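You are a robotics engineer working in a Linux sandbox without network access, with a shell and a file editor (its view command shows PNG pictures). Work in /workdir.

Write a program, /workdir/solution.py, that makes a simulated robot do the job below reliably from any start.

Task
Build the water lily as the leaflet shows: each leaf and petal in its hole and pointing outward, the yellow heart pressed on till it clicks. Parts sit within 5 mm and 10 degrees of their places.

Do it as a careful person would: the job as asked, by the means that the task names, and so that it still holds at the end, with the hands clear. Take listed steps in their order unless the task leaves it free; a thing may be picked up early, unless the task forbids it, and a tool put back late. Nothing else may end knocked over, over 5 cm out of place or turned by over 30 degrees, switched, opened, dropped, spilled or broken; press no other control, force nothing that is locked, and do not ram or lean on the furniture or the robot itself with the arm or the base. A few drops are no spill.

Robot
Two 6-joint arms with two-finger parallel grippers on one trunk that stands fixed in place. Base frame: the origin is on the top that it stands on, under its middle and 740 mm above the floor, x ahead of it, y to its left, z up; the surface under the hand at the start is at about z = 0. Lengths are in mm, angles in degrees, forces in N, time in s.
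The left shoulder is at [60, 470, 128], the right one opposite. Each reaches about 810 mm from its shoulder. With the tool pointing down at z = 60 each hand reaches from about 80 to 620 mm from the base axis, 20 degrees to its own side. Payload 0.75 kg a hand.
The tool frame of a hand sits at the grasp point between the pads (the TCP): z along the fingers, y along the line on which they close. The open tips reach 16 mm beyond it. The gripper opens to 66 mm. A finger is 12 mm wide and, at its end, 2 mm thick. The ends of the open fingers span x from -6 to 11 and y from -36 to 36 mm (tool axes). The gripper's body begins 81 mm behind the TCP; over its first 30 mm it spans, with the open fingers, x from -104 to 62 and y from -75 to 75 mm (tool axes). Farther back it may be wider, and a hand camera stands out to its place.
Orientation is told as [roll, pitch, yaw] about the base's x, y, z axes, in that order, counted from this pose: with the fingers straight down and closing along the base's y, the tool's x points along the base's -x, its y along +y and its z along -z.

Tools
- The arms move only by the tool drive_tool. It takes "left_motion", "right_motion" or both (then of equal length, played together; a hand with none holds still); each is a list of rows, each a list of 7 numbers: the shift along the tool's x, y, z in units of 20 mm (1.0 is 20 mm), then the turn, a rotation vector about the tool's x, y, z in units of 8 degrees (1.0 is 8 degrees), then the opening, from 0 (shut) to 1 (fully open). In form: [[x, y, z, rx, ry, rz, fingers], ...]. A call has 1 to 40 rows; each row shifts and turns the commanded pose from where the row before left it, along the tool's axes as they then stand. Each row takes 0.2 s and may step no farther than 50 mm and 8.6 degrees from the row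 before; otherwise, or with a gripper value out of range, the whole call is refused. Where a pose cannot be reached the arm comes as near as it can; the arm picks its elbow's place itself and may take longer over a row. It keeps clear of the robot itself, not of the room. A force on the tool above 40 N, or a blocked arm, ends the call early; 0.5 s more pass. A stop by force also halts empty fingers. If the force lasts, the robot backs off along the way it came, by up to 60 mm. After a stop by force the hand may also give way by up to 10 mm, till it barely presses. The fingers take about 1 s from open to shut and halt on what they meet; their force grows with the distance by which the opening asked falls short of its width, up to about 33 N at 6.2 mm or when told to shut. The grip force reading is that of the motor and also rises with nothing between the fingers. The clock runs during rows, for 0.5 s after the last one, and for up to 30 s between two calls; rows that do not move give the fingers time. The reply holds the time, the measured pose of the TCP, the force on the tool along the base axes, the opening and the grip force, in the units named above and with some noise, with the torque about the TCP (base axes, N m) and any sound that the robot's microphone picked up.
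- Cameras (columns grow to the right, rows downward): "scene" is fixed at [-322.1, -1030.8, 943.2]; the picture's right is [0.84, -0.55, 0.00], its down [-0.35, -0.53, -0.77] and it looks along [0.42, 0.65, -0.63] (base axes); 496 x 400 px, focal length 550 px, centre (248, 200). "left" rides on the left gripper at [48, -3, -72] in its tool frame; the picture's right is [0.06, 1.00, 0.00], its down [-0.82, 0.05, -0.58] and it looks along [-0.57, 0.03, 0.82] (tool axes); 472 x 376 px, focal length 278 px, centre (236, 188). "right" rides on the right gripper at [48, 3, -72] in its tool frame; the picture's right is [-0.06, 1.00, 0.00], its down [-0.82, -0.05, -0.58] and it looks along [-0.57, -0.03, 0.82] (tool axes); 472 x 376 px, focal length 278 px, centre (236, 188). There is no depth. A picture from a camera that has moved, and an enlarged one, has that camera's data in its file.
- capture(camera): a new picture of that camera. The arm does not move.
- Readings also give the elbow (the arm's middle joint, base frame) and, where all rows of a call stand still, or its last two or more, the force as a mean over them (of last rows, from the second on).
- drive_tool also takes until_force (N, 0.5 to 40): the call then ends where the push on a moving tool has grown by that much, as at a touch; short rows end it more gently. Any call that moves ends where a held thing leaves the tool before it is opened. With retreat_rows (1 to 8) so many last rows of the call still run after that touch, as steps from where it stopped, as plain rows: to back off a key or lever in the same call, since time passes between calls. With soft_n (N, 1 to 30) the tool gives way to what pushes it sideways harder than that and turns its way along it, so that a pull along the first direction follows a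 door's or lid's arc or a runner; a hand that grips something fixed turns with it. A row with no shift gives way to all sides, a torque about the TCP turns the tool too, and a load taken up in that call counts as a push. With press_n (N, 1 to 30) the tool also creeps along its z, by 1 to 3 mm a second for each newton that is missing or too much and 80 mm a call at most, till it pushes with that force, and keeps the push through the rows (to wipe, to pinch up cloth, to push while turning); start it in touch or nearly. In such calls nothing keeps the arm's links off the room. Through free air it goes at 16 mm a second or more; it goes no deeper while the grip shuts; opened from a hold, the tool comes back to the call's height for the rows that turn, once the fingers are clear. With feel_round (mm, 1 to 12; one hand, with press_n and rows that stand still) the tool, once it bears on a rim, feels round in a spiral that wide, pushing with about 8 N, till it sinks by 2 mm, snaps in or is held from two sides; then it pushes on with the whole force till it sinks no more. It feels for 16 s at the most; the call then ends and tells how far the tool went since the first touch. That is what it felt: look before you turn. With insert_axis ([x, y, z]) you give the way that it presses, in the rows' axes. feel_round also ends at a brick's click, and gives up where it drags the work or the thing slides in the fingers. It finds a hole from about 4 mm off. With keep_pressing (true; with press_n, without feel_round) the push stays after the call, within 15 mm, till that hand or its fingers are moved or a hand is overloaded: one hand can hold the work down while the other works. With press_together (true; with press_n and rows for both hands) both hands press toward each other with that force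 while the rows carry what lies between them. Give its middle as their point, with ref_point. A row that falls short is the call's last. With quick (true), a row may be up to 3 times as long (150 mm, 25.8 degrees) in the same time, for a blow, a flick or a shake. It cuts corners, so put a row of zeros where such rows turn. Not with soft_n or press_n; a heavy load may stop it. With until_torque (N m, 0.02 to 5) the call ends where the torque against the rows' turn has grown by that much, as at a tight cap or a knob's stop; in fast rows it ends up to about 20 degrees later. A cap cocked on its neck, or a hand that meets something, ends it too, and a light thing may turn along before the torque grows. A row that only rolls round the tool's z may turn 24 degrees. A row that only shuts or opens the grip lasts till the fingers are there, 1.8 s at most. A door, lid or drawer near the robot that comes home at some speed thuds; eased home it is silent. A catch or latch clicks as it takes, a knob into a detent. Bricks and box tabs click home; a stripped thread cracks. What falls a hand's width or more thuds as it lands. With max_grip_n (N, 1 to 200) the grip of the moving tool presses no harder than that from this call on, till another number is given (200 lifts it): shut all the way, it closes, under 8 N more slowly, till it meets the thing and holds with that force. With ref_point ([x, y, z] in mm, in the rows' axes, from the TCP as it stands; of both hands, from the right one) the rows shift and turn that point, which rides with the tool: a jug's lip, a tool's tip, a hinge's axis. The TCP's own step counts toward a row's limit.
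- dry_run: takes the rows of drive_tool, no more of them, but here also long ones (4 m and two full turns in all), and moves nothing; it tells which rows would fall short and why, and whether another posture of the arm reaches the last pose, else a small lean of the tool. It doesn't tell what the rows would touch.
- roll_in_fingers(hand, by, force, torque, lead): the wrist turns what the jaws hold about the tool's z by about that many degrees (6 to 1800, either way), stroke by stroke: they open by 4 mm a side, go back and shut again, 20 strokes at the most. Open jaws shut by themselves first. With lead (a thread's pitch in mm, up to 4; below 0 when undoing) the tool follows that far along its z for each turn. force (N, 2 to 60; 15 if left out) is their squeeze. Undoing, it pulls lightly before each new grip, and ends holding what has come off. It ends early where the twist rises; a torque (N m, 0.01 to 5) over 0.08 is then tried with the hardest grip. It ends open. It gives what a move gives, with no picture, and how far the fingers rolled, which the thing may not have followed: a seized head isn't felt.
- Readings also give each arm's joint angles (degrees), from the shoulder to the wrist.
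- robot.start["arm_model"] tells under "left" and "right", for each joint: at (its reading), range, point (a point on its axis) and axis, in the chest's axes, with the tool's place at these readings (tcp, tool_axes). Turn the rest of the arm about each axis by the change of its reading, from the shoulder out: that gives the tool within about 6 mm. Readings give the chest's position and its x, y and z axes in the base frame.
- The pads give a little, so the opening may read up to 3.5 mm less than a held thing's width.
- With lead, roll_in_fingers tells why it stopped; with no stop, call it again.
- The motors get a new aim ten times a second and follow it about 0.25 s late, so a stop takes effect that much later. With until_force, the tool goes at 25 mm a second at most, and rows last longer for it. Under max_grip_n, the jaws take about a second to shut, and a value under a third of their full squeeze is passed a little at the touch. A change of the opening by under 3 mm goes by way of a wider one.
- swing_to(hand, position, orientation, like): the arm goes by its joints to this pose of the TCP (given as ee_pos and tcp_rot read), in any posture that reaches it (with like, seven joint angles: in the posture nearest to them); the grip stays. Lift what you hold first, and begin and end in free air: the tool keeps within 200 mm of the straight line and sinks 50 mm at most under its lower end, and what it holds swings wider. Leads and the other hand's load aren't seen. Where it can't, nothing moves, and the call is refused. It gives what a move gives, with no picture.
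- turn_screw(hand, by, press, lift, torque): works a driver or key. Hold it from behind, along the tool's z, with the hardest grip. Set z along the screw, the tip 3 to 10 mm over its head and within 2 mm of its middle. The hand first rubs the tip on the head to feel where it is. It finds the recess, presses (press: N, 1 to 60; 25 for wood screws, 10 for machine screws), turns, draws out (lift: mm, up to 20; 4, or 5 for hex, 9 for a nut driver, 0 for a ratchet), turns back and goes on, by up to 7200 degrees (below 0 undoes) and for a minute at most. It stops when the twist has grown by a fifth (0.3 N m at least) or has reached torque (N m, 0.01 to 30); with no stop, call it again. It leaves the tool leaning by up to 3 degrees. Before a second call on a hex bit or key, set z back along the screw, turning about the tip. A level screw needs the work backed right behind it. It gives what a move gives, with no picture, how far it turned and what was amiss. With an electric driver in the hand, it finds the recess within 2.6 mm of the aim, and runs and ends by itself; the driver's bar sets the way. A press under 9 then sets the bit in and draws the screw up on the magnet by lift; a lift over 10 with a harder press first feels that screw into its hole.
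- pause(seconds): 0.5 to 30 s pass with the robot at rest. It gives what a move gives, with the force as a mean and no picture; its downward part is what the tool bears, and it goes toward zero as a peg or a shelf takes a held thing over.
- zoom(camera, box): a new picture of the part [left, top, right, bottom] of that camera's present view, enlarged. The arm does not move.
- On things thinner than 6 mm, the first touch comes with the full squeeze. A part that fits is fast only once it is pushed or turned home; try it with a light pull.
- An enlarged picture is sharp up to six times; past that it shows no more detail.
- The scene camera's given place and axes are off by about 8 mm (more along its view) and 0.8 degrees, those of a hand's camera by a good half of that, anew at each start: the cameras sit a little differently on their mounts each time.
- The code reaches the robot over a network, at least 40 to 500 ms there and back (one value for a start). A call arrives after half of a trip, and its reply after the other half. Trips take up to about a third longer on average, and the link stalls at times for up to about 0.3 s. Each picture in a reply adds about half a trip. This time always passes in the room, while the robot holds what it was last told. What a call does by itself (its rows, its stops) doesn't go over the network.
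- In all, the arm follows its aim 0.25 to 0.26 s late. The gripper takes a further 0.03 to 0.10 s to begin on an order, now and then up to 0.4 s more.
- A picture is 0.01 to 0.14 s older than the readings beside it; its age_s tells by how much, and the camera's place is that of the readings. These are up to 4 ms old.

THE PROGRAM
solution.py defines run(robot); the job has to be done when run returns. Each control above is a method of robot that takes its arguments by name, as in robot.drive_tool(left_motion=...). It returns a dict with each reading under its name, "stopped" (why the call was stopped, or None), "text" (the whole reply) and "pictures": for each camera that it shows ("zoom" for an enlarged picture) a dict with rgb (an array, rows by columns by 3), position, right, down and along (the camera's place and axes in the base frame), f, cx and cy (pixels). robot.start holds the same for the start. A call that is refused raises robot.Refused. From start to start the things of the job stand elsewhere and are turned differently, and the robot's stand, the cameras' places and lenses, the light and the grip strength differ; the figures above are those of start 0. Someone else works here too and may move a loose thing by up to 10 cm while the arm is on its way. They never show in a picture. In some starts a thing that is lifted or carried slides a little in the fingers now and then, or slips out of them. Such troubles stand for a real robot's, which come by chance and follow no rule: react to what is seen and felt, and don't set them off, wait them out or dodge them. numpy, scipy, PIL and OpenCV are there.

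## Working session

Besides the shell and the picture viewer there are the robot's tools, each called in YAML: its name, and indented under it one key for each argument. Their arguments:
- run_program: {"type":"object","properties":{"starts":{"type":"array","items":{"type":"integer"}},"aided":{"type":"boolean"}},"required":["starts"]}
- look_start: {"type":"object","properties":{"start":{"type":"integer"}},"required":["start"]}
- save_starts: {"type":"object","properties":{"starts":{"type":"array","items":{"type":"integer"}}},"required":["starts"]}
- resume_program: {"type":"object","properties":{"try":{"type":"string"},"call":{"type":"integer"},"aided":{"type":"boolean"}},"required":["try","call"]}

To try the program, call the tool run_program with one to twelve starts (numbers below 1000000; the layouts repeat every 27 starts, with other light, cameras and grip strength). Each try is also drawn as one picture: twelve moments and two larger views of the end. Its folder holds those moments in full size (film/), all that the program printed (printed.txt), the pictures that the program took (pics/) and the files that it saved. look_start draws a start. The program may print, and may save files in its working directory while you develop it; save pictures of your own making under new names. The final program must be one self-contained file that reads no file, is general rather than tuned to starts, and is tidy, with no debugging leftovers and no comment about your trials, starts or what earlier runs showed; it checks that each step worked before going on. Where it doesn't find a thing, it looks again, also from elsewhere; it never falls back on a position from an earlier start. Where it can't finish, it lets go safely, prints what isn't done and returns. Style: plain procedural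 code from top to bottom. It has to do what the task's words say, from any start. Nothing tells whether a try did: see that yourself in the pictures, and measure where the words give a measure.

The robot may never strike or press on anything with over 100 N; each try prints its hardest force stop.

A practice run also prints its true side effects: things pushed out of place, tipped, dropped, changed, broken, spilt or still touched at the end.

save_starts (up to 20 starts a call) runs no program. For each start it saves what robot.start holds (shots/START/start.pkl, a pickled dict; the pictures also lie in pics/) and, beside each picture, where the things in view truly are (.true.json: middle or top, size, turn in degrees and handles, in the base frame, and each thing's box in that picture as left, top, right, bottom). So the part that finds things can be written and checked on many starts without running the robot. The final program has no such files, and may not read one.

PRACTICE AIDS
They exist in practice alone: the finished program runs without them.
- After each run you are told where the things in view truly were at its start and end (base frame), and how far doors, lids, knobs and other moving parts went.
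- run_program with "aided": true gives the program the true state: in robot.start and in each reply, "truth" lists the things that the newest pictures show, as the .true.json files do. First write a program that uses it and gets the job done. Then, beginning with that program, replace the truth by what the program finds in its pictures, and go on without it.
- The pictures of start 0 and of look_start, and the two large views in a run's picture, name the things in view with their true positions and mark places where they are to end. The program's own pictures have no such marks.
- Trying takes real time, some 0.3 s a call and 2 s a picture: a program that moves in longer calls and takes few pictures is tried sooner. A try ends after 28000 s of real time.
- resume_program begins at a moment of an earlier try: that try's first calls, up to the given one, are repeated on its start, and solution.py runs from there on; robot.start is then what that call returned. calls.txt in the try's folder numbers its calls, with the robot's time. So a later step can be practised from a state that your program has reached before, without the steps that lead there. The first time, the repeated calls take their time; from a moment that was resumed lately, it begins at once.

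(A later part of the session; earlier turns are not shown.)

View /workdir/tmp/m.png

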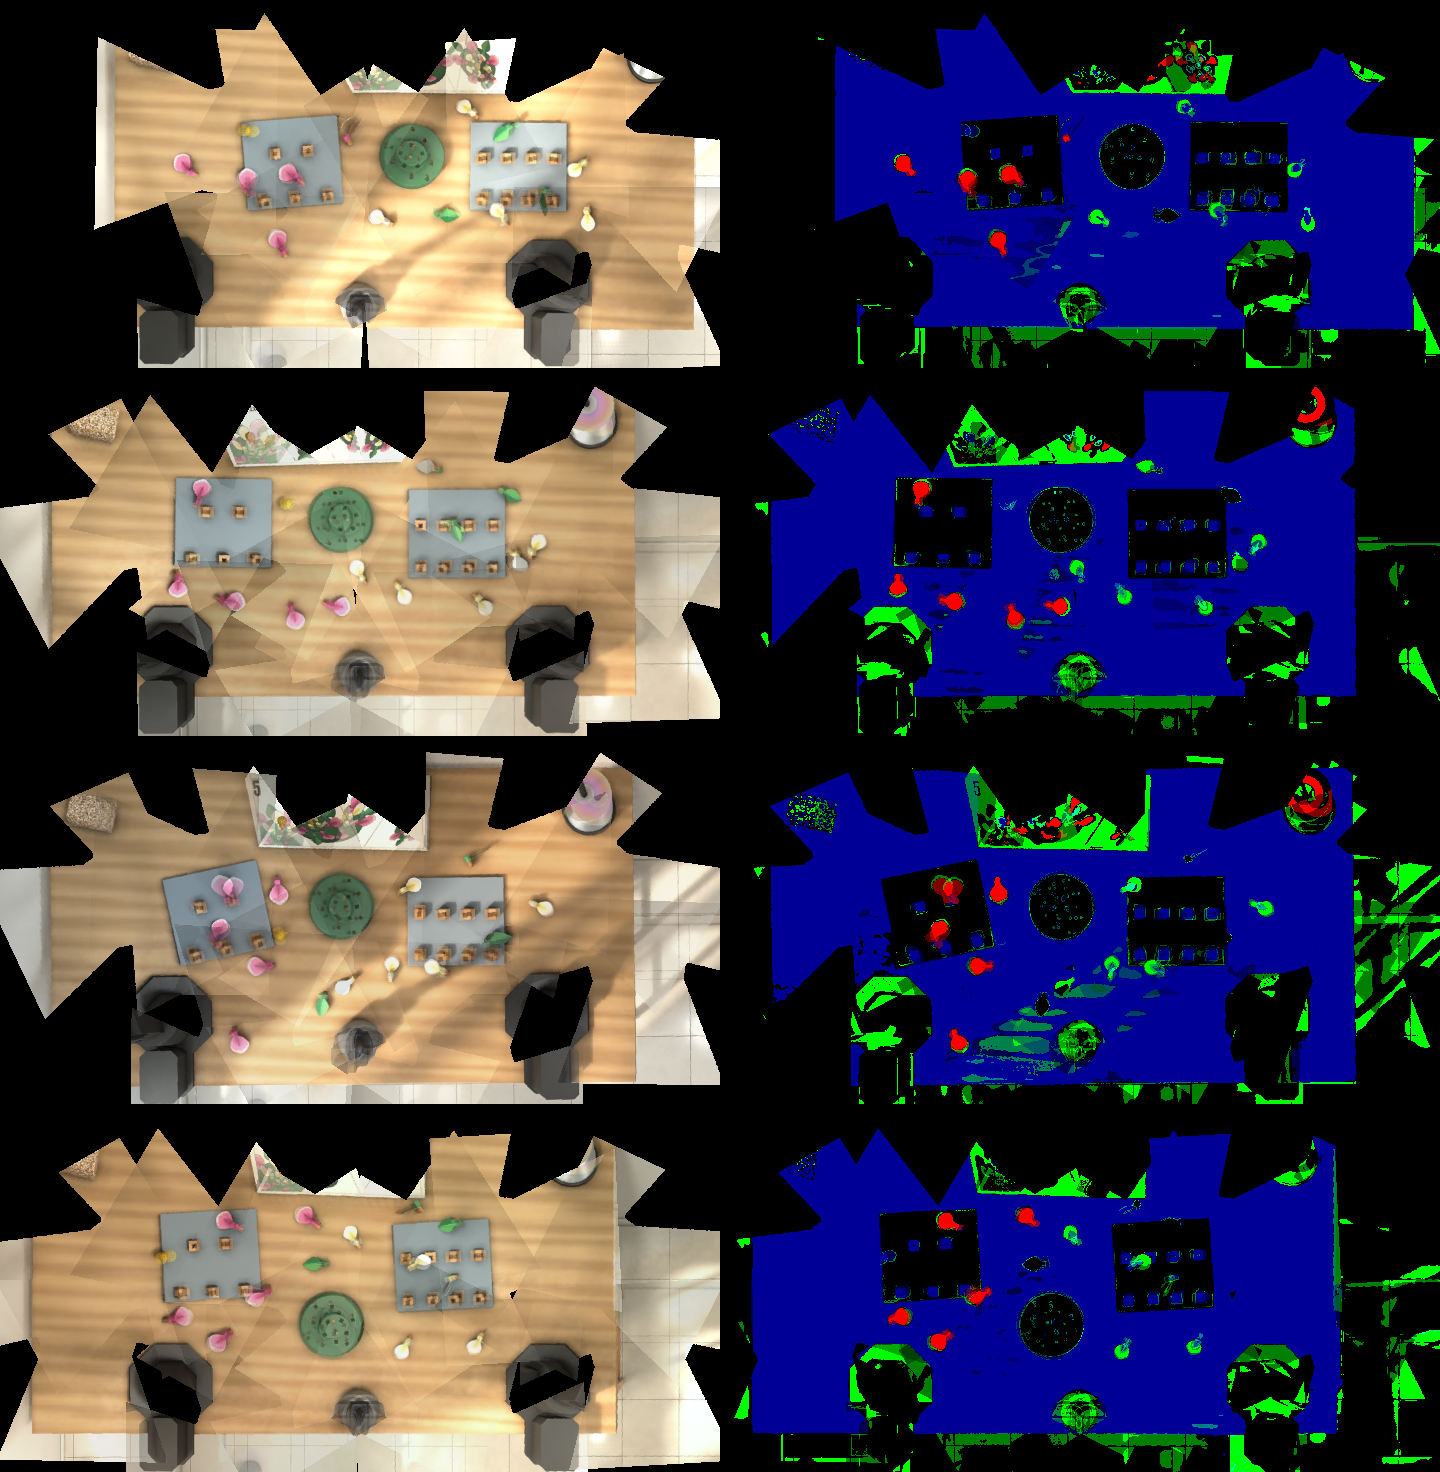

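```bash
cd /workdir; ls; ls dev src runs | head -120; wc -l src/*.py
```

```text
dev
pics
runs
shots
solution.py
src
start0
tmp
dev:
build.py
calib0.py
calib1.py
common.py
data9.py
fake.py
fingerfit.py
fit1_la.pkl
fit1_le.pkl
fit1_sm.pkl
fit_large.pkl
fit_leaf.pkl
fit_small.pkl
genblades.py
kin0.py
label9.py
layouts.py
mont.py
obs0.pkl
padfit0.pkl
padfit0.py
partfit0.py
partfit1.py
rect.py
shapefit.py
sysid.py
t_survey.py
x_survey.py

runs:
002_start1
004_start0
005_start3
006_start3
007_start13
007_start20
007_start7
008_start17
008_start5
009_start108
009_start111
009_start114
009_start116
009_start117
009_start118
009_start119
009_start120
009_start121
009_start123
009_start127
009_start134

src:
a_base.py
b_models.py
c_vision.py
d_arm.py
e_room.py
f_motion.py
g_look.py
h_calib.py
i_survey.py
j_parts.py
   95 src/a_base.py
  221 src/b_models.py
  148 src/c_vision.py
   98 src/d_arm.py
  102 src/e_room.py
  119 src/f_motion.py
   73 src/g_look.py
   65 src/h_calib.py
  107 src/i_survey.py
   65 src/j_parts.py
 1093 total
```

```bash
cd /workdir; cat src/a_base.py src/b_models.py
```

```text
"""Builds the water lily: three leaves, five large petals, five small petals, then the heart.

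Things are found by fitting their edges to the pictures. Lengths are in mm, angles in degrees,
and poses are 4 x 4 matrices in the base frame unless a name says otherwise.
"""
from functools import lru_cache
from types import SimpleNamespace as Record

import cv2
import numpy as np
from scipy.optimize import least_squares
from scipy.spatial.transform import Rotation

# ---------------------------------------------------------------- geometry

UP = np.array([0.0, 0.0, 1.0])


def turn(axes, degrees):
    """One rotation, or a stack of them, from Euler angles."""
    shape = np.shape(degrees) if len(axes) == 1 else np.shape(degrees)[:-1]
    return Rotation.from_euler(axes, np.reshape(degrees, (-1, len(axes))), degrees=True).as_matrix().reshape(*shape, 3, 3)


def pose(rotation=np.eye(3), place=(0, 0, 0)):
    """One pose, or a stack of them."""
    out = np.zeros(np.broadcast_shapes(np.shape(rotation)[:-2], np.shape(place)[:-1]) + (4, 4))
    out[..., :3, :3], out[..., :3, 3], out[..., 3, 3] = rotation, place, 1
    return out


def shift(x, y, z):
    return pose(place=(x, y, z))


def inverse(frame):
    return np.linalg.inv(frame)


def moved(frame, points):
    """Points of a frame, or of a stack of frames, in the parent's axes."""
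    points = np.asarray(points, float)
    if points.ndim == 1:
        return frame[..., :3, :3] @ points + frame[..., :3, 3]
    return points @ np.swapaxes(frame[..., :3, :3], -1, -2) + frame[..., None, :3, 3]


def from_step(step):
    return pose(cv2.Rodrigues(np.radians(step[3:]))[0], step[:3])


def to_step(frame):
    """Shift and rotation vector of a pose."""
    spin = Rotation.from_matrix(frame[..., :3, :3]).as_rotvec(degrees=True)
    return np.concatenate([frame[..., :3, 3], spin], -1)


def length(vectors):
    return np.linalg.norm(vectors, axis=-1)


def unit(vectors):
    return vectors / (length(vectors)[..., None] + 1e-12)


def angle(a, b):
    return np.degrees(np.arccos(np.clip((unit(a) * unit(b)).sum(-1), -1, 1)))


def aligning(a, b):
    """The smallest rotation that takes direction a to direction b."""
    return Rotation.align_vectors([b], [a])[0].as_matrix()


def heading(vector):
    return np.degrees(np.arctan2(vector[..., 1], vector[..., 0]))


def flat_pose(x, y, yaw):
    return pose(turn("z", yaw), (x, y, 0))


def flattened(frame):
    return flat_pose(*frame[:2, 3], heading(frame[:3, 0]))


def ring(radius, z, count):
    around = np.arange(count) * 2 * np.pi / count
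    return np.c_[radius * np.cos(around), radius * np.sin(around), np.full(count, float(z))]


def grid(*axes):
    return np.stack(np.meshgrid(*axes, indexing="ij"), -1).reshape(-1, len(axes)).astype(float)


# ---------------------------------------------------------------- the shapes of the kit
# A leaf's or petal's frame lies where its peg meets its block: z up the block, y along the blade.
# The heart's frame lies in the middle of its foot, the pad's and a board's on the table.

BLOCK_LOW, BLOCK_HIGH, BEVEL = np.array([-6.52, -5.93, 0]), np.array([6.52, 5.93, 14.85]), 1.4
PEG_HALF, PEG_LENGTH, PEG_TAPER, HOLE_HALF = 4.47, 13.0, 1.25, 4.68
# Height of the blade's plane over the frame's origin, its slope, and half of its outline.
#BLADES
BLADES = {
    "leaf": (2.11, 6.0, [
        (1.9, 58.9), (3.9, 56.7), (5.6, 54.2), (7.4, 51.8), (9.2, 49.4), (10.9, 46.9), (12.4, 44.3),
        (13.7, 41.5), (14.9, 38.8), (15.9, 36.0), (16.7, 33.0), (17.1, 30.1), (16.9, 27.1), (16.2, 24.1),
        (14.8, 21.4), (13.0, 19.0), (11.1, 16.7), (9.2, 14.4), (7.3, 12.1), (5.6, 9.7)]),
    "large petal": (5.78, 24.2, [
        (2.0, 60.0), (5.0, 59.0), (8.0, 57.7), (10.7, 56.1), (13.3, 54.3), (15.8, 52.3), (18.1, 50.2),
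        (20.1, 47.7), (21.8, 44.8), (22.8, 41.8), (23.2, 38.6), (23.1, 35.5), (22.4, 32.5), (21.3, 29.7),
        (20.0, 27.0), (18.3, 24.5), (16.6, 22.0), (14.8, 19.6), (12.7, 17.5), (10.5, 15.3), (8.4, 13.2),
        (6.3, 10.9)]),
    "small petal": (3.49, 47.8, [
        (2.1, 51.1), (5.0, 49.9), (7.8, 48.3), (10.4, 46.5), (12.8, 44.5), (15.0, 42.2), (16.7, 39.4),
        (17.9, 36.4), (18.2, 33.2), (18.0, 30.0), (17.1, 27.1), (15.7, 24.3), (14.3, 21.6), (12.5, 19.1),
        (10.5, 16.9), (8.5, 14.7), (6.4, 12.5)]),
}
#END
HEART_STEM = [(7.95, 0.0), (8.55, 0.6), (8.55, 16.5)]
HEART_HEAD = [(8.55, 16.5), (13.6, 21.2), (13.6, 30.9), (8.5, 36.0)]
PAD_RADIUS, PAD_TOP, TIER_RADIUS, TIER_TOP, PIN_RADIUS, PIN_TOP = 79.0, 20.0, 38.0, 33.0, 3.9, 45.0
# The leaflet's steps in order: kind, then radius, height and directions of its places on the pad.
STEPS = [("leaf", 66.0, PAD_TOP, (0, 144, 216)),
         ("large petal", 50.0, PAD_TOP, (36, 108, 180, 252, 324)),
         ("small petal", 26.5, TIER_TOP, (0, 72, 144, 216, 288)),
         ("heart", 0.0, TIER_TOP, (0,))]
SEATS = [(kind, pose(turn("z", direction - 90)) @ shift(0, radius, z))
         for kind, radius, z, directions in STEPS for direction in directions]
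BOARD_HALF, BOARD_TOP, SOCKET_HALF, SOCKET_TOP = np.array([120.0, 110.0]), 8.0, 12.8, 23.0
SOCKETS = {"petal board": [(-80, -90), (0, -90), (80, -90), (-40, 25), (40, 25)],
           "leaf board": [(x, y) for x in (-90, -30, 30, 90) for y in (-85.2, 20)]}

# The leaflet's frame lies in the middle of its lower edge, with x toward its back.
LEAFLET_HALF = np.array([150.0, 210.0])
LEAFLET_FACE = pose(turn("y", -62)) @ shift(LEAFLET_HALF[0], 0, 0)


def line_edges(lines, count):
    """Edge points, tangents and weights along straight lines given by their ends."""
    lines = np.array(lines, float)
    run = lines[:, 1] - lines[:, 0]
    points = lines[:, None, 0] + run[:, None] * ((np.arange(count) + 0.7) / (count + 0.4))[:, None]
    return points.reshape(-1, 3), np.repeat(unit(run), count, 0), np.ones(len(lines) * count)


def ring_edges(radius, z, count):
    points = ring(radius, z, count)
    return points, np.c_[-points[:, 1], points[:, 0], np.zeros(count)] / radius, np.ones(count)


def rectangle(frame, half_x, half_y):
    corners = moved(frame, np.array([[1, 1, 0], [-1, 1, 0], [-1, -1, 0], [1, -1, 0]]) * [half_x, half_y, 0])
    return list(zip(corners, np.roll(corners, 1, 0)))


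def joined(*edge_sets):
    return tuple(np.concatenate(column) for column in zip(*edge_sets))


def only(edges, keep, weight=1.0):
    return edges[0][keep], edges[1][keep], edges[2][keep] * weight


def behind_box(points, eye, low, high):
    """Whether a box lies between each point and the eye."""
    way = eye - points + 1e-9
    a, b = (low - points) / way, (high - points) / way
    return np.maximum(np.minimum(a, b).max(1), 0) < np.maximum(a, b).min(1)


def behind_drum(points, eye, radius, top):
    """Whether an upright drum round the origin lies between each point and the eye."""
    way = (eye - points)[:, :2]
    last = np.maximum(top - points[:, 2], 0) / np.maximum(eye[2] - points[:, 2], 1)
    nearest = np.clip(-(points[:, :2] * way).sum(1) / (way * way + 1e-9).sum(1), 0, last)
    return (last > 0) & (length(points[:, :2] + nearest[:, None] * way) < radius)


@lru_cache
def cube_edges():
    """Points on a unit cube's edges, with the edge's direction and its two faces' normals."""
    axes = np.eye(3)
    rows = [(t * axes[i] + a * axes[i - 1] + b * axes[i - 2], axes[i], a * axes[i - 1], b * axes[i - 2])
            for i in range(3) for a in (-1, 1) for b in (-1, 1) for t in (-0.75, -0.25, 0.25, 0.75)]
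    return [np.array(column) for column in zip(*rows)]


def box_edges(low, high, bevel, eye):
    """A bevelled box's edges as the eye sees them; those of its outline count most."""
    points, tangents, face_a, face_b = cube_edges()
    points = (low + high) / 2 + points * ((high - low) / 2 - bevel)
    sight = unit(eye - points)
    a, b = (sight * face_a).sum(1), (sight * face_b).sum(1)
    outline = (a > 0) != (b > 0)
    out = np.where(outline[:, None], abs(b)[:, None] * face_a + abs(a)[:, None] * face_b, face_a + face_b)
    edges = points + bevel * unit(out), tangents, np.where(outline, 1.0, 0.5)
    return only(edges, outline | (np.minimum(a, b) > 0.15))


@lru_cache
def blade(kind):
    """The blade's frame and its outline, flat in that frame and in the part's frame."""
    height, slope, half = BLADES[kind]
    frame = pose(turn("x", slope), (0, 0, height))
    flat = np.vstack([np.array(half)[::-1] * [-1, 1], half])
    outline = moved(frame, np.c_[flat, np.zeros(len(flat))])
    return Record(frame=frame, half=np.array(half)[::-1], outline=outline, tangents=unit(np.gradient(outline, axis=0)))


def behind_blade(kind, points, eye):
    """Whether the blade lies between each point and the eye."""
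    sheet = blade(kind)
    points, eye = ((place - sheet.frame[:3, 3]) @ sheet.frame[:3, :3] for place in (points, eye))
    share = points[:, 2] / (points[:, 2] - eye[2] + 1e-9)
    cross = points + share[:, None] * (eye - points)
    return (share > 0) & (abs(cross[:, 0]) < np.interp(cross[:, 1], *sheet.half.T[::-1], left=0, right=0))


def behind_block(points, eye):
    return behind_box(points, eye, BLOCK_LOW - 0.3, BLOCK_HIGH + 0.3)


def petal_edges(kind, eye):
    """The edges of a leaf or petal that can be seen from the eye."""
    sheet = blade(kind)
    peg_low, peg_high = np.array([-PEG_HALF, -PEG_HALF, PEG_TAPER - PEG_LENGTH]), np.array([PEG_HALF, PEG_HALF, 0])
    peg = box_edges(peg_low, peg_high, 0.1, eye)
    stub = joined(box_edges(BLOCK_LOW, BLOCK_HIGH, BEVEL, eye), only(peg, ~behind_block(peg[0], eye), 0.8))
    normal, sight = sheet.frame[:3, 2], unit(eye - sheet.outline)
    facing = np.sign((sight * np.cross(normal, sheet.tangents)).sum(1) * (sight @ normal))
    rim = (sheet.outline - np.outer(facing, normal) * (0 if kind == "leaf" else 0.4), sheet.tangents,
           np.minimum(1, 0.4 + 2 * abs(sight @ normal)))
    free = ~behind_block(rim[0], eye) & ~behind_box(rim[0], eye, peg_low, peg_high)
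    return joined(only(stub, ~behind_blade(kind, stub[0], eye)), only(rim, free))


@lru_cache
def heart_bodies():
    return [np.vstack([ring(radius, z, 40) for radius, z in profile]) for profile in (HEART_STEM, HEART_HEAD)]


def heart_edges(eye):
    """The heart's outline as the eye sees it, and the near side of its head's upper rim."""
    sight = unit(eye - [0, 0, 20])
    across = unit(np.cross(sight, [0.01, 0.013, 1]))
    axes = np.array([across, np.cross(sight, across)]).T

    def flat(points):
        return np.float32(100 * (points - eye) @ axes / ((eye - points) @ sight)[:, None])

    loops = [body[cv2.convexHull(flat(body), returnPoints=False)[:, 0]] for body in heart_bodies()]
    rim = ring_edges(*HEART_HEAD[2], 36)
    found = [only(rim, (rim[0][:, :2] @ sight[:2] > 3) & (sight[2] > 0), 0.4)]
    for loop, other in zip(loops, loops[::-1]):
        loop = np.vstack([loop, loop[:1]])
        run = np.r_[0, np.cumsum(length(np.diff(loop @ axes, axis=0)))]
        at = np.arange(0.5, run[-1] - 0.5, 1.7)
        before, after = (np.stack([np.interp(at + d, run, axis) for axis in loop.T], 1) for d in (-0.4, 0.4))
        free = [cv2.pointPolygonTest(flat(other), point.tolist(), True) < -0.3 for point in flat(after)]
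        found.append(only(((before + after) / 2, unit(after - before), np.ones(len(at))), np.array(free)))
    return joined(*found)


def part_edges(kind):
    return heart_edges if kind == "heart" else lambda eye: petal_edges(kind, eye)


def seated_edges(kind):
    """A part's edges without its peg."""
    def edges(eye):
        found = part_edges(kind)(eye)
        return only(found, found[0][:, 2] > 0)
    return edges


def pad_edges(filled):
    """The edges of the pad, of its open holes and of the parts that sit on it."""
    holes = [line for seat, (kind, frame) in enumerate(SEATS) if kind != "heart" and seat not in filled
             for line in rectangle(frame, HOLE_HALF, HOLE_HALF)]
    fixed = [line_edges(holes, 4)] if holes else []

    def edges(eye):
        found = list(fixed)
        for radius, z, side, weight in ((PAD_RADIUS, 0.3, 1, 0.4), (PAD_RADIUS - 0.1, PAD_TOP - 1.4, -1, 0.6),
                                        (TIER_RADIUS, PAD_TOP, 1, 0.2), (TIER_RADIUS - 0.1, TIER_TOP - 1.4, 0, 0.3)):
            rim = ring_edges(radius, z, 90)
            facing = (unit(eye - rim[0])[:, :2] * rim[0][:, :2]).sum(1) / radius
            found.append(only(rim, (side * facing >= 0) & (facing > -0.7), weight))
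        for seat, frame in filled.items():
            points, tangents, weights = seated_edges(SEATS[seat][0])(moved(inverse(frame), eye))
            found.append((moved(frame, points), tangents @ frame[:3, :3].T, 0.15 * weights))
        found = joined(*found)
        covered = behind_drum(found[0], eye, TIER_RADIUS - 0.5, TIER_TOP - 0.5)
        covered |= behind_drum(found[0], eye, PIN_RADIUS + 0.5, PIN_TOP)
        for seat, frame in filled.items():
            if SEATS[seat][0] != "heart":
                local = moved(inverse(frame), found[0] + 3 * unit(eye - found[0])), moved(inverse(frame), eye)
                covered |= behind_blade(SEATS[seat][0], *local) | behind_block(*local)
        return only(found, ~covered)
    return edges


def board_edges(name):
    """A board's outline and the tops of its sockets."""
    tops = line_edges([line for x, y in SOCKETS[name] for half in (SOCKET_HALF, 5.15)
                       for line in rectangle(shift(x, y, SOCKET_TOP), half, half)], 3)
    rim = line_edges(rectangle(shift(0, 0, BOARD_TOP), *BOARD_HALF), 16)
    outward = np.sign(rim[0]) * (abs(rim[0]) > np.r_[BOARD_HALF - 0.1, 99])

    def edges(eye):
        facing = ((eye - rim[0]) * outward).sum(1) > 0
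        return joined(tops, (rim[0] - np.outer(facing, BOARD_TOP * UP), rim[1], np.where(facing, 0.5, 1)))
    return edges
```

```bash
cd /workdir; cat src/c_vision.py src/d_arm.py src/e_room.py
```

```text
# ---------------------------------------------------------------- fitting edges to pictures

OPPONENTS = np.float32([[1.5, -1.5, 0], [0.5, 0.5, -1], [0.25, 0.25, 0.25]])


def make_view(picture, camera):
    """A picture, its camera's pose, and how strongly its colour changes in each direction."""
    rgb = cv2.GaussianBlur(picture["rgb"].astype(np.float32), (0, 0), 0.8)
    colours = cv2.transform(rgb, OPPONENTS)
    gain = 20 / (cv2.GaussianBlur(rgb.mean(2), (0, 0), 5)[..., None] + 40)
    dx, dy = cv2.Sobel(colours, -1, 1, 0) * gain, cv2.Sobel(colours, -1, 0, 1) * gain
    change = np.dstack([(dx * dx).sum(2), (dx * dy).sum(2), (dy * dy).sum(2)])
    centre = np.array([picture["cx"], picture["cy"]]) - 0.5
    return Record(rgb=rgb, change=change, f=picture["f"], centre=centre, camera=camera,
                  hidden=np.zeros(rgb.shape[:2], np.uint8), colours={})


def pixels(view, points):
    local = moved(inverse(view.camera), points)
    return local[..., :2] / np.maximum(local[..., 2:], 1) * view.f + view.centre


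def on_plane(view, pixel, z):
    """Where the rays through pixels meet a level plane."""
    flat = (np.asarray(pixel) - view.centre) / view.f
    ray = np.concatenate([flat, np.ones_like(flat[..., :1])], -1) @ view.camera[:3, :3].T
    return view.camera[:3, 3] + ray * (z - view.camera[2, 3]) / np.minimum(ray[..., 2:], -1e-3)


def in_sight(view, pixel):
    height, width = view.hidden.shape
    col, row = np.rint(pixel[..., 0]).astype(int), np.rint(pixel[..., 1]).astype(int)
    inside = (col > 2) & (col < width - 3) & (row > 2) & (row < height - 3)
    return inside & (view.hidden[row * inside, col * inside] == 0)


def hide(view, points, margin):
    """Marks what a convex body covers in the view, and a margin in mm round it."""
    local = moved(inverse(view.camera), points)
    ahead = local[:, 2] > 4
    if ahead.sum() > 2:
        hull = cv2.convexHull(pixels(view, points[ahead]).round().astype(np.int32))
        cv2.fillConvexPoly(view.hidden, hull, 1)
        cv2.polylines(view.hidden, [hull], True, 1, 1 + int(2 * margin * view.f / local[:, 2].max()))


def strength_across(change, nx, ny):
    across = change[..., 0] * nx * nx + 2 * change[..., 1] * nx * ny + change[..., 2] * ny * ny
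    along = change[..., 0] + change[..., 2] - across
    return np.sqrt(np.maximum(across - 2 * along, 0))


def match_edges(view, frame, edges, reach):
    """For each model edge point in sight, the offset to the best picture edge within reach (mm)."""
    relative = inverse(view.camera) @ frame
    points, tangents, weights = edges(-relative[:3, 3] @ relative[:3, :3])
    local = moved(relative, points)
    pixel = local[:, :2] / np.maximum(local[:, 2:], 1) * view.f + view.centre
    keep = in_sight(view, pixel) & (local[:, 2] > 20)
    if keep.sum() < 3:
        return None
    points, local, pixel, weights = points[keep], local[keep], pixel[keep], weights[keep]
    along = tangents[keep] @ relative[:3, :3].T
    flat = local[:, :2] / local[:, 2:]
    along = along[:, :2] - flat * along[:, 2:]
    weights = weights * np.minimum(1.5 * length(along), 1)
    normal = unit(along[:, ::-1] * [1, -1])
    scale = view.f / np.median(local[:, 2])
    span = max(reach * scale, 2.0)
    steps = np.linspace(-span, span, 2 * int(np.clip(span, 4, 30)) + 1)
    probe = (pixel[:, None] + steps[:, None] * normal[:, None]).astype(np.float32)
    change = cv2.remap(view.change, probe, None, cv2.INTER_LINEAR)
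    strength = strength_across(change, normal[:, :1], normal[:, 1:])
    before, middle, after = strength[:, :-2], strength[:, 1:-1], strength[:, 2:]
    peaks = (middle >= before) & (middle > after) & (cv2.remap(view.hidden, probe, None, 0)[:, 1:-1] == 0)
    best = np.arange(len(pixel)), (peaks * middle / (middle + 8) * (1 - 0.5 * (steps[1:-1] / span) ** 2)).argmax(1)
    bend = np.minimum(before[best] + after[best] - 2 * middle[best], -1e-6)
    offset = steps[best[1] + 1] + (steps[1] - steps[0]) * np.clip((before[best] - after[best]) / bend / 2, -0.5, 0.5)
    sure = peaks[best] * middle[best] ** 2 / (middle[best] ** 2 + 6)
    push = np.c_[normal, -(normal * flat).sum(1)] * (view.f / scale / local[:, 2:]) @ relative[:3, :3]
    return Record(offset=offset / scale, slope=np.c_[push, np.radians(np.cross(points, push))],
                  weight=weights, sure=sure, span=span / scale, pixel=1 / scale)


def fit_edges(views, frame, edges, reaches, prior=None, slack=(30, 30, 30, 30, 30, 30)):
    """Moves a pose till its edges lie on the pictures' edges, held to a prior pose by the slack.

    Gives the pose, the share of the edges in sight that were met, their amount, and how firmly
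    the pictures fix each direction.
    """
    prior = frame if prior is None else prior
    hold = np.diag(1 / np.square(np.array(slack, float))) if np.ndim(slack) == 1 else slack
    met = amount = 0.0
    firmness = np.zeros((6, 6))
    for reach in reaches:
        firmness, pull = np.zeros((6, 6)), np.zeros(6)
        met = amount = 0.0
        for view in views:
            match = match_edges(view, frame, edges, reach)
            if match:
                trust = match.weight * match.sure / (1 + (match.offset / (0.3 * match.span)) ** 2)
                weighted = match.slope.T * trust / (0.5 * match.span) ** 2
                firmness += weighted @ match.slope
                pull += weighted @ match.offset
                near = np.exp(-0.5 * (match.offset / max(0.25, match.pixel)) ** 2)
                met += (match.weight * match.sure * near).sum()
                amount += match.weight.sum()
        gap = inverse(frame) @ prior
        back = np.r_[gap[:3, 3], np.degrees(cv2.Rodrigues(gap[:3, :3])[0][:, 0])]
        frame = frame @ from_step(np.linalg.solve(firmness + hold, pull + hold @ back))
    return Record(pose=frame, share=met / max(amount, 1e-6), amount=amount, firmness=firmness)


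def slide_over(view, points, tangents, weights, cell, reach):
    """Slides many guesses (edge points in the base frame) over the view by up to reach (mm).

    Gives each guess's best score and its shift.
    """
    depth = np.median(moved(inverse(view.camera), points[:, 0])[:, 2])
    size = max(cell * view.f / depth, 1.0)
    radius = int(reach * view.f / depth / size) + 1
    layers = []
    for direction in np.arange(8) * np.pi / 8:
        strength = strength_across(view.change, float(np.cos(direction)), float(np.sin(direction))) ** 2
        layers.append(cv2.dilate(strength / (strength + 25), np.ones((int(size) | 1,) * 2)))
    planes = []
    for layer in layers:
        layer = np.where(view.hidden, np.float32(0.25), layer)
        small = cv2.resize(layer, None, fx=1 / size, fy=1 / size, interpolation=cv2.INTER_AREA)
        small = np.maximum(small, 0.6 * cv2.dilate(small, np.ones((3, 3))))
        planes.append(np.pad(small * 100, 2 * radius + 1, constant_values=25).astype(np.uint8))
    windows = np.lib.stride_tricks.sliding_window_view(np.array(planes), (2 * radius + 1,) * 2, (1, 2))
    pixel = pixels(view, points)
    layer = np.rint(heading(pixels(view, points + tangents) - pixel) / 22.5 + 4).astype(int) % 8
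    weights = weights / weights.sum(1, keepdims=True)
    index = np.rint((pixel + 0.5) / size - 0.5).astype(int) + radius + 1
    index = np.clip(index, 0, [windows.shape[2] - 1, windows.shape[1] - 1])
    scores, places = [], []
    for first in range(0, len(pixel), 40):
        some = slice(first, first + 40)
        cut = windows[layer[some], index[some, :, 1], index[some, :, 0]]
        total = (np.float32(weights[some, None]) @ cut.reshape(*cut.shape[:2], -1).astype(np.float32))[:, 0]
        scores.append(total.max(1) / 100)
        places.append(total.argmax(1))
    row, col = np.divmod(np.concatenate(places), 2 * radius + 1)
    return np.concatenate(scores), (np.c_[col, row] - radius) * size * depth / view.f @ view.camera[:3, :2].T


# ---------------------------------------------------------------- the arms
# Six joint angles: waist, shoulder, elbow, forearm roll, wrist pitch, wrist roll, all counted as
# the right arm counts them.

UPPER_ARM, FOREARM, HAND = np.array([59.55, 0.0, 300.0]), 300.0, 199.8
JOINT_LOW, JOINT_HIGH = np.array([-165, -95, 26, -100, 8, -172]), np.array([165, 66, 172, 100, 123, 172])
JOINT_EASE = np.array([10, 10, 24, 40, 22, 10])
DOWN = np.diag([-1.0, 1.0, -1.0])
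FINGER_TIP = np.array([4.1, 0.0, 16.1])


def finger_edges(opening):
    """The outline of both fingers as their own camera sees it, in the tool frame."""
    lines = np.array([[(9.0, 1.57, 16.14), (16.2, 18.06, -20.4)], [(-0.84, -0.14, 16.14), (-20.0, 5.24, -36.0)],
                      [(9.0, -0.14, 16.14), (-0.84, -0.14, 16.14)]]) + [0, opening / 2, 0]
    return line_edges(np.vstack([lines, lines * [1, -1, 1]]), 12)


def hide_fingers(view, tool, opening):
    tip = [(9, -0.1, 16.2), (9, 1.6, 16.2), (-0.8, -0.1, 16.2), (19.2, 25.1, -36), (19.2, 5.2, -36),
           (-27, 6.8, -55), (-27, 30, -55)]
    root = [(25, 6, -42), (25, 45, -42), (19, 6, -34), (19, 45, -34), (-30, 7, -62), (-30, 45, -62),
            (25, 7, -66), (25, 45, -66)]
    for side in (-1, 1):
        for body in (tip, root):
            hide(view, moved(tool, (np.array(body) + [0, opening / 2, 0]) * [1, side, 1]), 0.5)


def links(shoulder, joints):
    """The frames at the six joints, and the tool's."""
    joints = np.asarray(joints, float)
    frames, frame = [], pose(place=shoulder)
    for i, (axis, offset) in enumerate(zip("zyyxyx", ((0, 0, 0),) * 2 + (UPPER_ARM, (FOREARM, 0, 0)) + ((0, 0, 0),) * 2)):
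        frame = frame @ pose(turn(axis, joints[..., i] - 90 * (i == 2)), offset)
        frames.append(frame)
    return frames + [frame @ pose(turn("y", 90), (HAND, 0, 0))]


def solve_joints(shoulder, tool):
    """Joint angles for a tool pose, or a stack of them; the elbow is straight where it is too far."""
    wrist = tool[..., :3, 3] - HAND * tool[..., :3, 2] - shoulder
    far, upper = length(wrist), length(UPPER_ARM)
    crook = 90 - heading(UPPER_ARM[[0, 2]])
    bend = np.degrees(np.arccos(np.clip((far ** 2 - upper ** 2 - FOREARM ** 2) / (2 * upper * FOREARM), -1, 1)))
    lift = np.degrees(np.arccos(np.clip((far ** 2 + upper ** 2 - FOREARM ** 2) / (2 * upper * far), -1, 1)))
    first = np.stack([heading(wrist), angle(wrist, UP) - lift - crook, bend + crook], -1)
    forearm = turn("ZY", np.stack([first[..., 0], first[..., 1] + first[..., 2] - 90], -1))
    rest = np.swapaxes(forearm, -1, -2) @ tool[..., :3, :3] @ turn("y", -90)
    last = [np.arctan2(rest[..., 1, 0], -rest[..., 2, 0]), np.arccos(np.clip(rest[..., 0, 0], -1, 1)),
            np.arctan2(rest[..., 0, 1], rest[..., 0, 2])]
    return np.concatenate([first, np.degrees(np.stack(last, -1))], -1)


def arm_frames(arm, joints, errors=None):
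    """Where the links truly are at these readings. The errors are those of the joints and the base."""
    errors = arm.errors if errors is None else errors
    base = shift(*arm.shoulder) @ from_step(errors[6:12])
    return [base @ frame for frame in links(np.zeros(3), joints + errors[:6])]


def tool_pose(arm, joints=None):
    return arm_frames(arm, arm.joints if joints is None else joints)[-1]


def camera_mount(arm, errors=None):
    return from_step((arm.errors if errors is None else errors)[12:]) @ arm.mount


def joints_for(arm, tool):
    """The readings at which the tool truly has this pose."""
    base = shift(*arm.shoulder) @ from_step(arm.errors[6:12])
    return solve_joints(np.zeros(3), inverse(base) @ tool) - arm.errors[:6]


def strain(joints):
    """Zero for an easy posture, rising toward the joints' limits, endless beyond them."""
    room = np.minimum(joints - JOINT_LOW, JOINT_HIGH - joints)
    return np.where(room.min(-1) > 0, np.square(np.maximum(1 - room / JOINT_EASE, 0)).sum(-1), np.inf)


def levers(arm, joints, point):
    """How far a point that rides with the tool goes for a degree of each joint."""
    frames = arm_frames(arm, joints)
    return np.radians([np.cross(frame[:3, axis], moved(frames[-1], point) - frame[:3, 3])
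                       for frame, axis in zip(frames, (2, 1, 1, 0, 1, 0))]).T


def sag_and_friction(joints):
    """How far the joints hang under their command, and how far they trail it when they move."""
    frames = links(np.zeros(3), joints * [0, 1, 1, 1, 1, 1])
    elbow, wrist, tool = (frames[i][..., 0, 3] / 1000 for i in (2, 3, 6))
    load = wrist + 0.5 * (tool - wrist)
    sag = np.stack([0 * load, 1.9 * load + 0.6 * elbow, 2.1 * (load - elbow),
                    -0.25 * np.cross(frames[3][..., :3, 0], frames[6][..., :3, 2])[..., 2],
                    -0.45 * np.cross(frames[4][..., :3, 1], frames[6][..., :3, 2])[..., 2], 0 * load], -1)
    return sag, np.array([0.27, 0.1, 0.15, 0.16, 0.14, 0.33]) + abs(sag) * [0, 0.58, 0.55, 0.3, 0.3, 0]


# ---------------------------------------------------------------- keeping clear of things
# A solid is a box whose upright corners may be rounded. The hand is a set of balls.

def solid(frame, half_x, half_y, low, high, rounding=0.0):
    return Record(frame=frame @ shift(0, 0, (low + high) / 2), half=np.array([half_x, half_y, (high - low) / 2]),
                  rounding=rounding)


def drum(frame, radius, low, high):
    return solid(frame, radius, radius, low, high, radius)


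def part_solids(kind, frame):
    if kind == "heart":
        return [drum(frame, max(profile)[0], profile[0][1], profile[-1][1]) for profile in (HEART_STEM, HEART_HEAD)]
    sheet = blade(kind)
    (width, tip), root = sheet.half.max(0), sheet.half[0, 1]
    return [solid(frame, *BLOCK_HIGH[:2], 0, BLOCK_HIGH[2]), solid(frame, PEG_HALF, PEG_HALF, -PEG_LENGTH, 0),
            solid(frame @ sheet.frame @ shift(0, (root + tip) / 2, 0), width, (tip - root) / 2, -1, 1, width)]


@lru_cache
def part_points(kind):
    """Points that span a part."""
    if kind == "heart":
        return np.vstack(heart_bodies())[::4]
    return np.vstack([grid(*zip(BLOCK_LOW, BLOCK_HIGH)),
                      grid((-PEG_HALF, PEG_HALF), (-PEG_HALF, PEG_HALF), (1 - PEG_LENGTH,)), blade(kind).outline])


def obstacles(job, but=None):
    """The robot's mast and feet, the walls by the table and what stands on it, but for one part."""
    solids = [drum(pose(), 46, 0, 85), drum(pose(turn("y", -25), (0, 0, 60)), 30, 0, 800),
              solid(shift(job.table.far + 200, 0, 0), 200, 1000, -500, 1000),
              solid(shift(0, job.table.left + 200, 0), 1000, 200, -500, 1000)]
    for arm in job.arms:
        foot = shift(*arm.shoulder[:2] + arm.errors[6:8], 0)
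        solids += [drum(foot, 106, 0, 22), drum(foot, 68, 0, 160), solid(foot @ shift(-110, 0, 0), 100, 55, 0, 85)]
    for name, frame in job.fixtures.items():
        if name == "pad":
            solids += [drum(frame, radius, 0, top) for radius, top in
                       ((PAD_RADIUS, PAD_TOP), (TIER_RADIUS, TIER_TOP), (PIN_RADIUS, PIN_TOP))]
            solids += [piece for seat, sits in job.filled.items() for piece in part_solids(SEATS[seat][0], frame @ sits)]
        elif name == "leaflet":
            solids += [solid(frame @ LEAFLET_FACE, *LEAFLET_HALF + 6, -170, 6)]
        else:
            solids += [solid(frame, *BOARD_HALF, 0, BOARD_TOP)]
            solids += [solid(frame @ shift(x, y, 0), SOCKET_HALF, SOCKET_HALF, 0, SOCKET_TOP) for x, y in SOCKETS[name]]
    return solids + [piece for part in job.parts if part is not but for piece in part_solids(part.kind, part.pose)]


def gaps(solids, points, sizes=0.0, cap=20.0):
    """Each ball's distance from the table or the nearest solid, up to the cap."""
    flat = points.reshape(-1, 3)
    limit = np.broadcast_to(sizes, points.shape[:-1]).ravel() + cap
    nearest = np.minimum(flat[:, 2], limit)
    low, high = np.ascontiguousarray(flat.T - limit), np.ascontiguousarray(flat.T + limit)
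    bounds = low.min(1, initial=np.inf), high.max(1, initial=-np.inf)
    for piece in solids:
        middle, extent = piece.frame[:3, 3], abs(piece.frame[:3, :3]) @ piece.half
        if (bounds[0] < middle + extent).all() and (bounds[1] > middle - extent).all():
            near = np.flatnonzero(((low < (middle + extent)[:, None]) & (high > (middle - extent)[:, None])).all(0))
            x, y, z = (abs((flat[near] - middle) @ piece.frame[:3, :3]) - piece.half + piece.rounding).T
            side = np.where((x > 0) & (y > 0), np.hypot(x, y), np.maximum(x, y))
            nearest[near] = np.minimum(nearest[near], np.maximum(side, z) - piece.rounding)
    return nearest.reshape(points.shape[:-1]) - sizes


@lru_cache
def hand_balls(opening):
    """Balls that cover the hand, in the tool frame: middles and sizes."""
    balls = [(0, 0, z, 42) for z in (-130, -165, -200)] + [(54, 0, -80, 14), (45, 0, -100, 18)]
    balls += [(x, y, -86, 8) for x in (-17, 26) for y in np.linspace(-71, 71, 7)]
    balls += [(x, y, z, 8) for x, z in ((-45, -95), (-70, -95), (-97, -96), (-107, -116)) for y in (-18, 18)]
    for z in (16.1, 13, 9, 4, -3, -12, -23, -36, -58):
        back, front, inner, outer = (np.interp(z, (-58, -36, 16.1), sizes) for sizes in
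                                     ((-28, -20, -0.8), (25, 19.2, 9), (7, 5.2, 0), (42, 25, 1.6)))
        balls += [(x, side * (opening / 2 + y), z, (16.1 - z) / 30) for side in (-1, 1)
                  for x, y in ((back, inner), (front, inner), (back, outer), (front, outer), ((back + front) / 2, outer))]
    return np.array(balls)[:, :3], np.array(balls)[:, 3]


def hand_gap(solids, tools, opening, cap=20.0):
    middles, sizes = hand_balls(round(opening))
    return gaps(solids, moved(tools, middles), sizes, cap).min(-1)


def arm_gap(solids, arm, joints):
    """How far the hand, what it holds and the forearm are from the nearest thing."""
    frames = arm_frames(arm, joints)
    gap = np.minimum(hand_gap(solids, frames[-1], arm.opening),
                     gaps(solids, moved(frames[3], grid(np.arange(-300, 1, 50), [0], [0])), 40).min(-1))
    if arm.held:
        gap = np.minimum(gap, gaps(solids, moved(frames[-1] @ arm.grasp, part_points(arm.held.kind))).min(-1))
    return gap


def airspace(job):
    """The obstacles to free flight: nothing loose on the table stands higher than the blanket."""
    return [solid(pose(), 2000, 2000, 0, BLANKET)] + obstacles(job)
```

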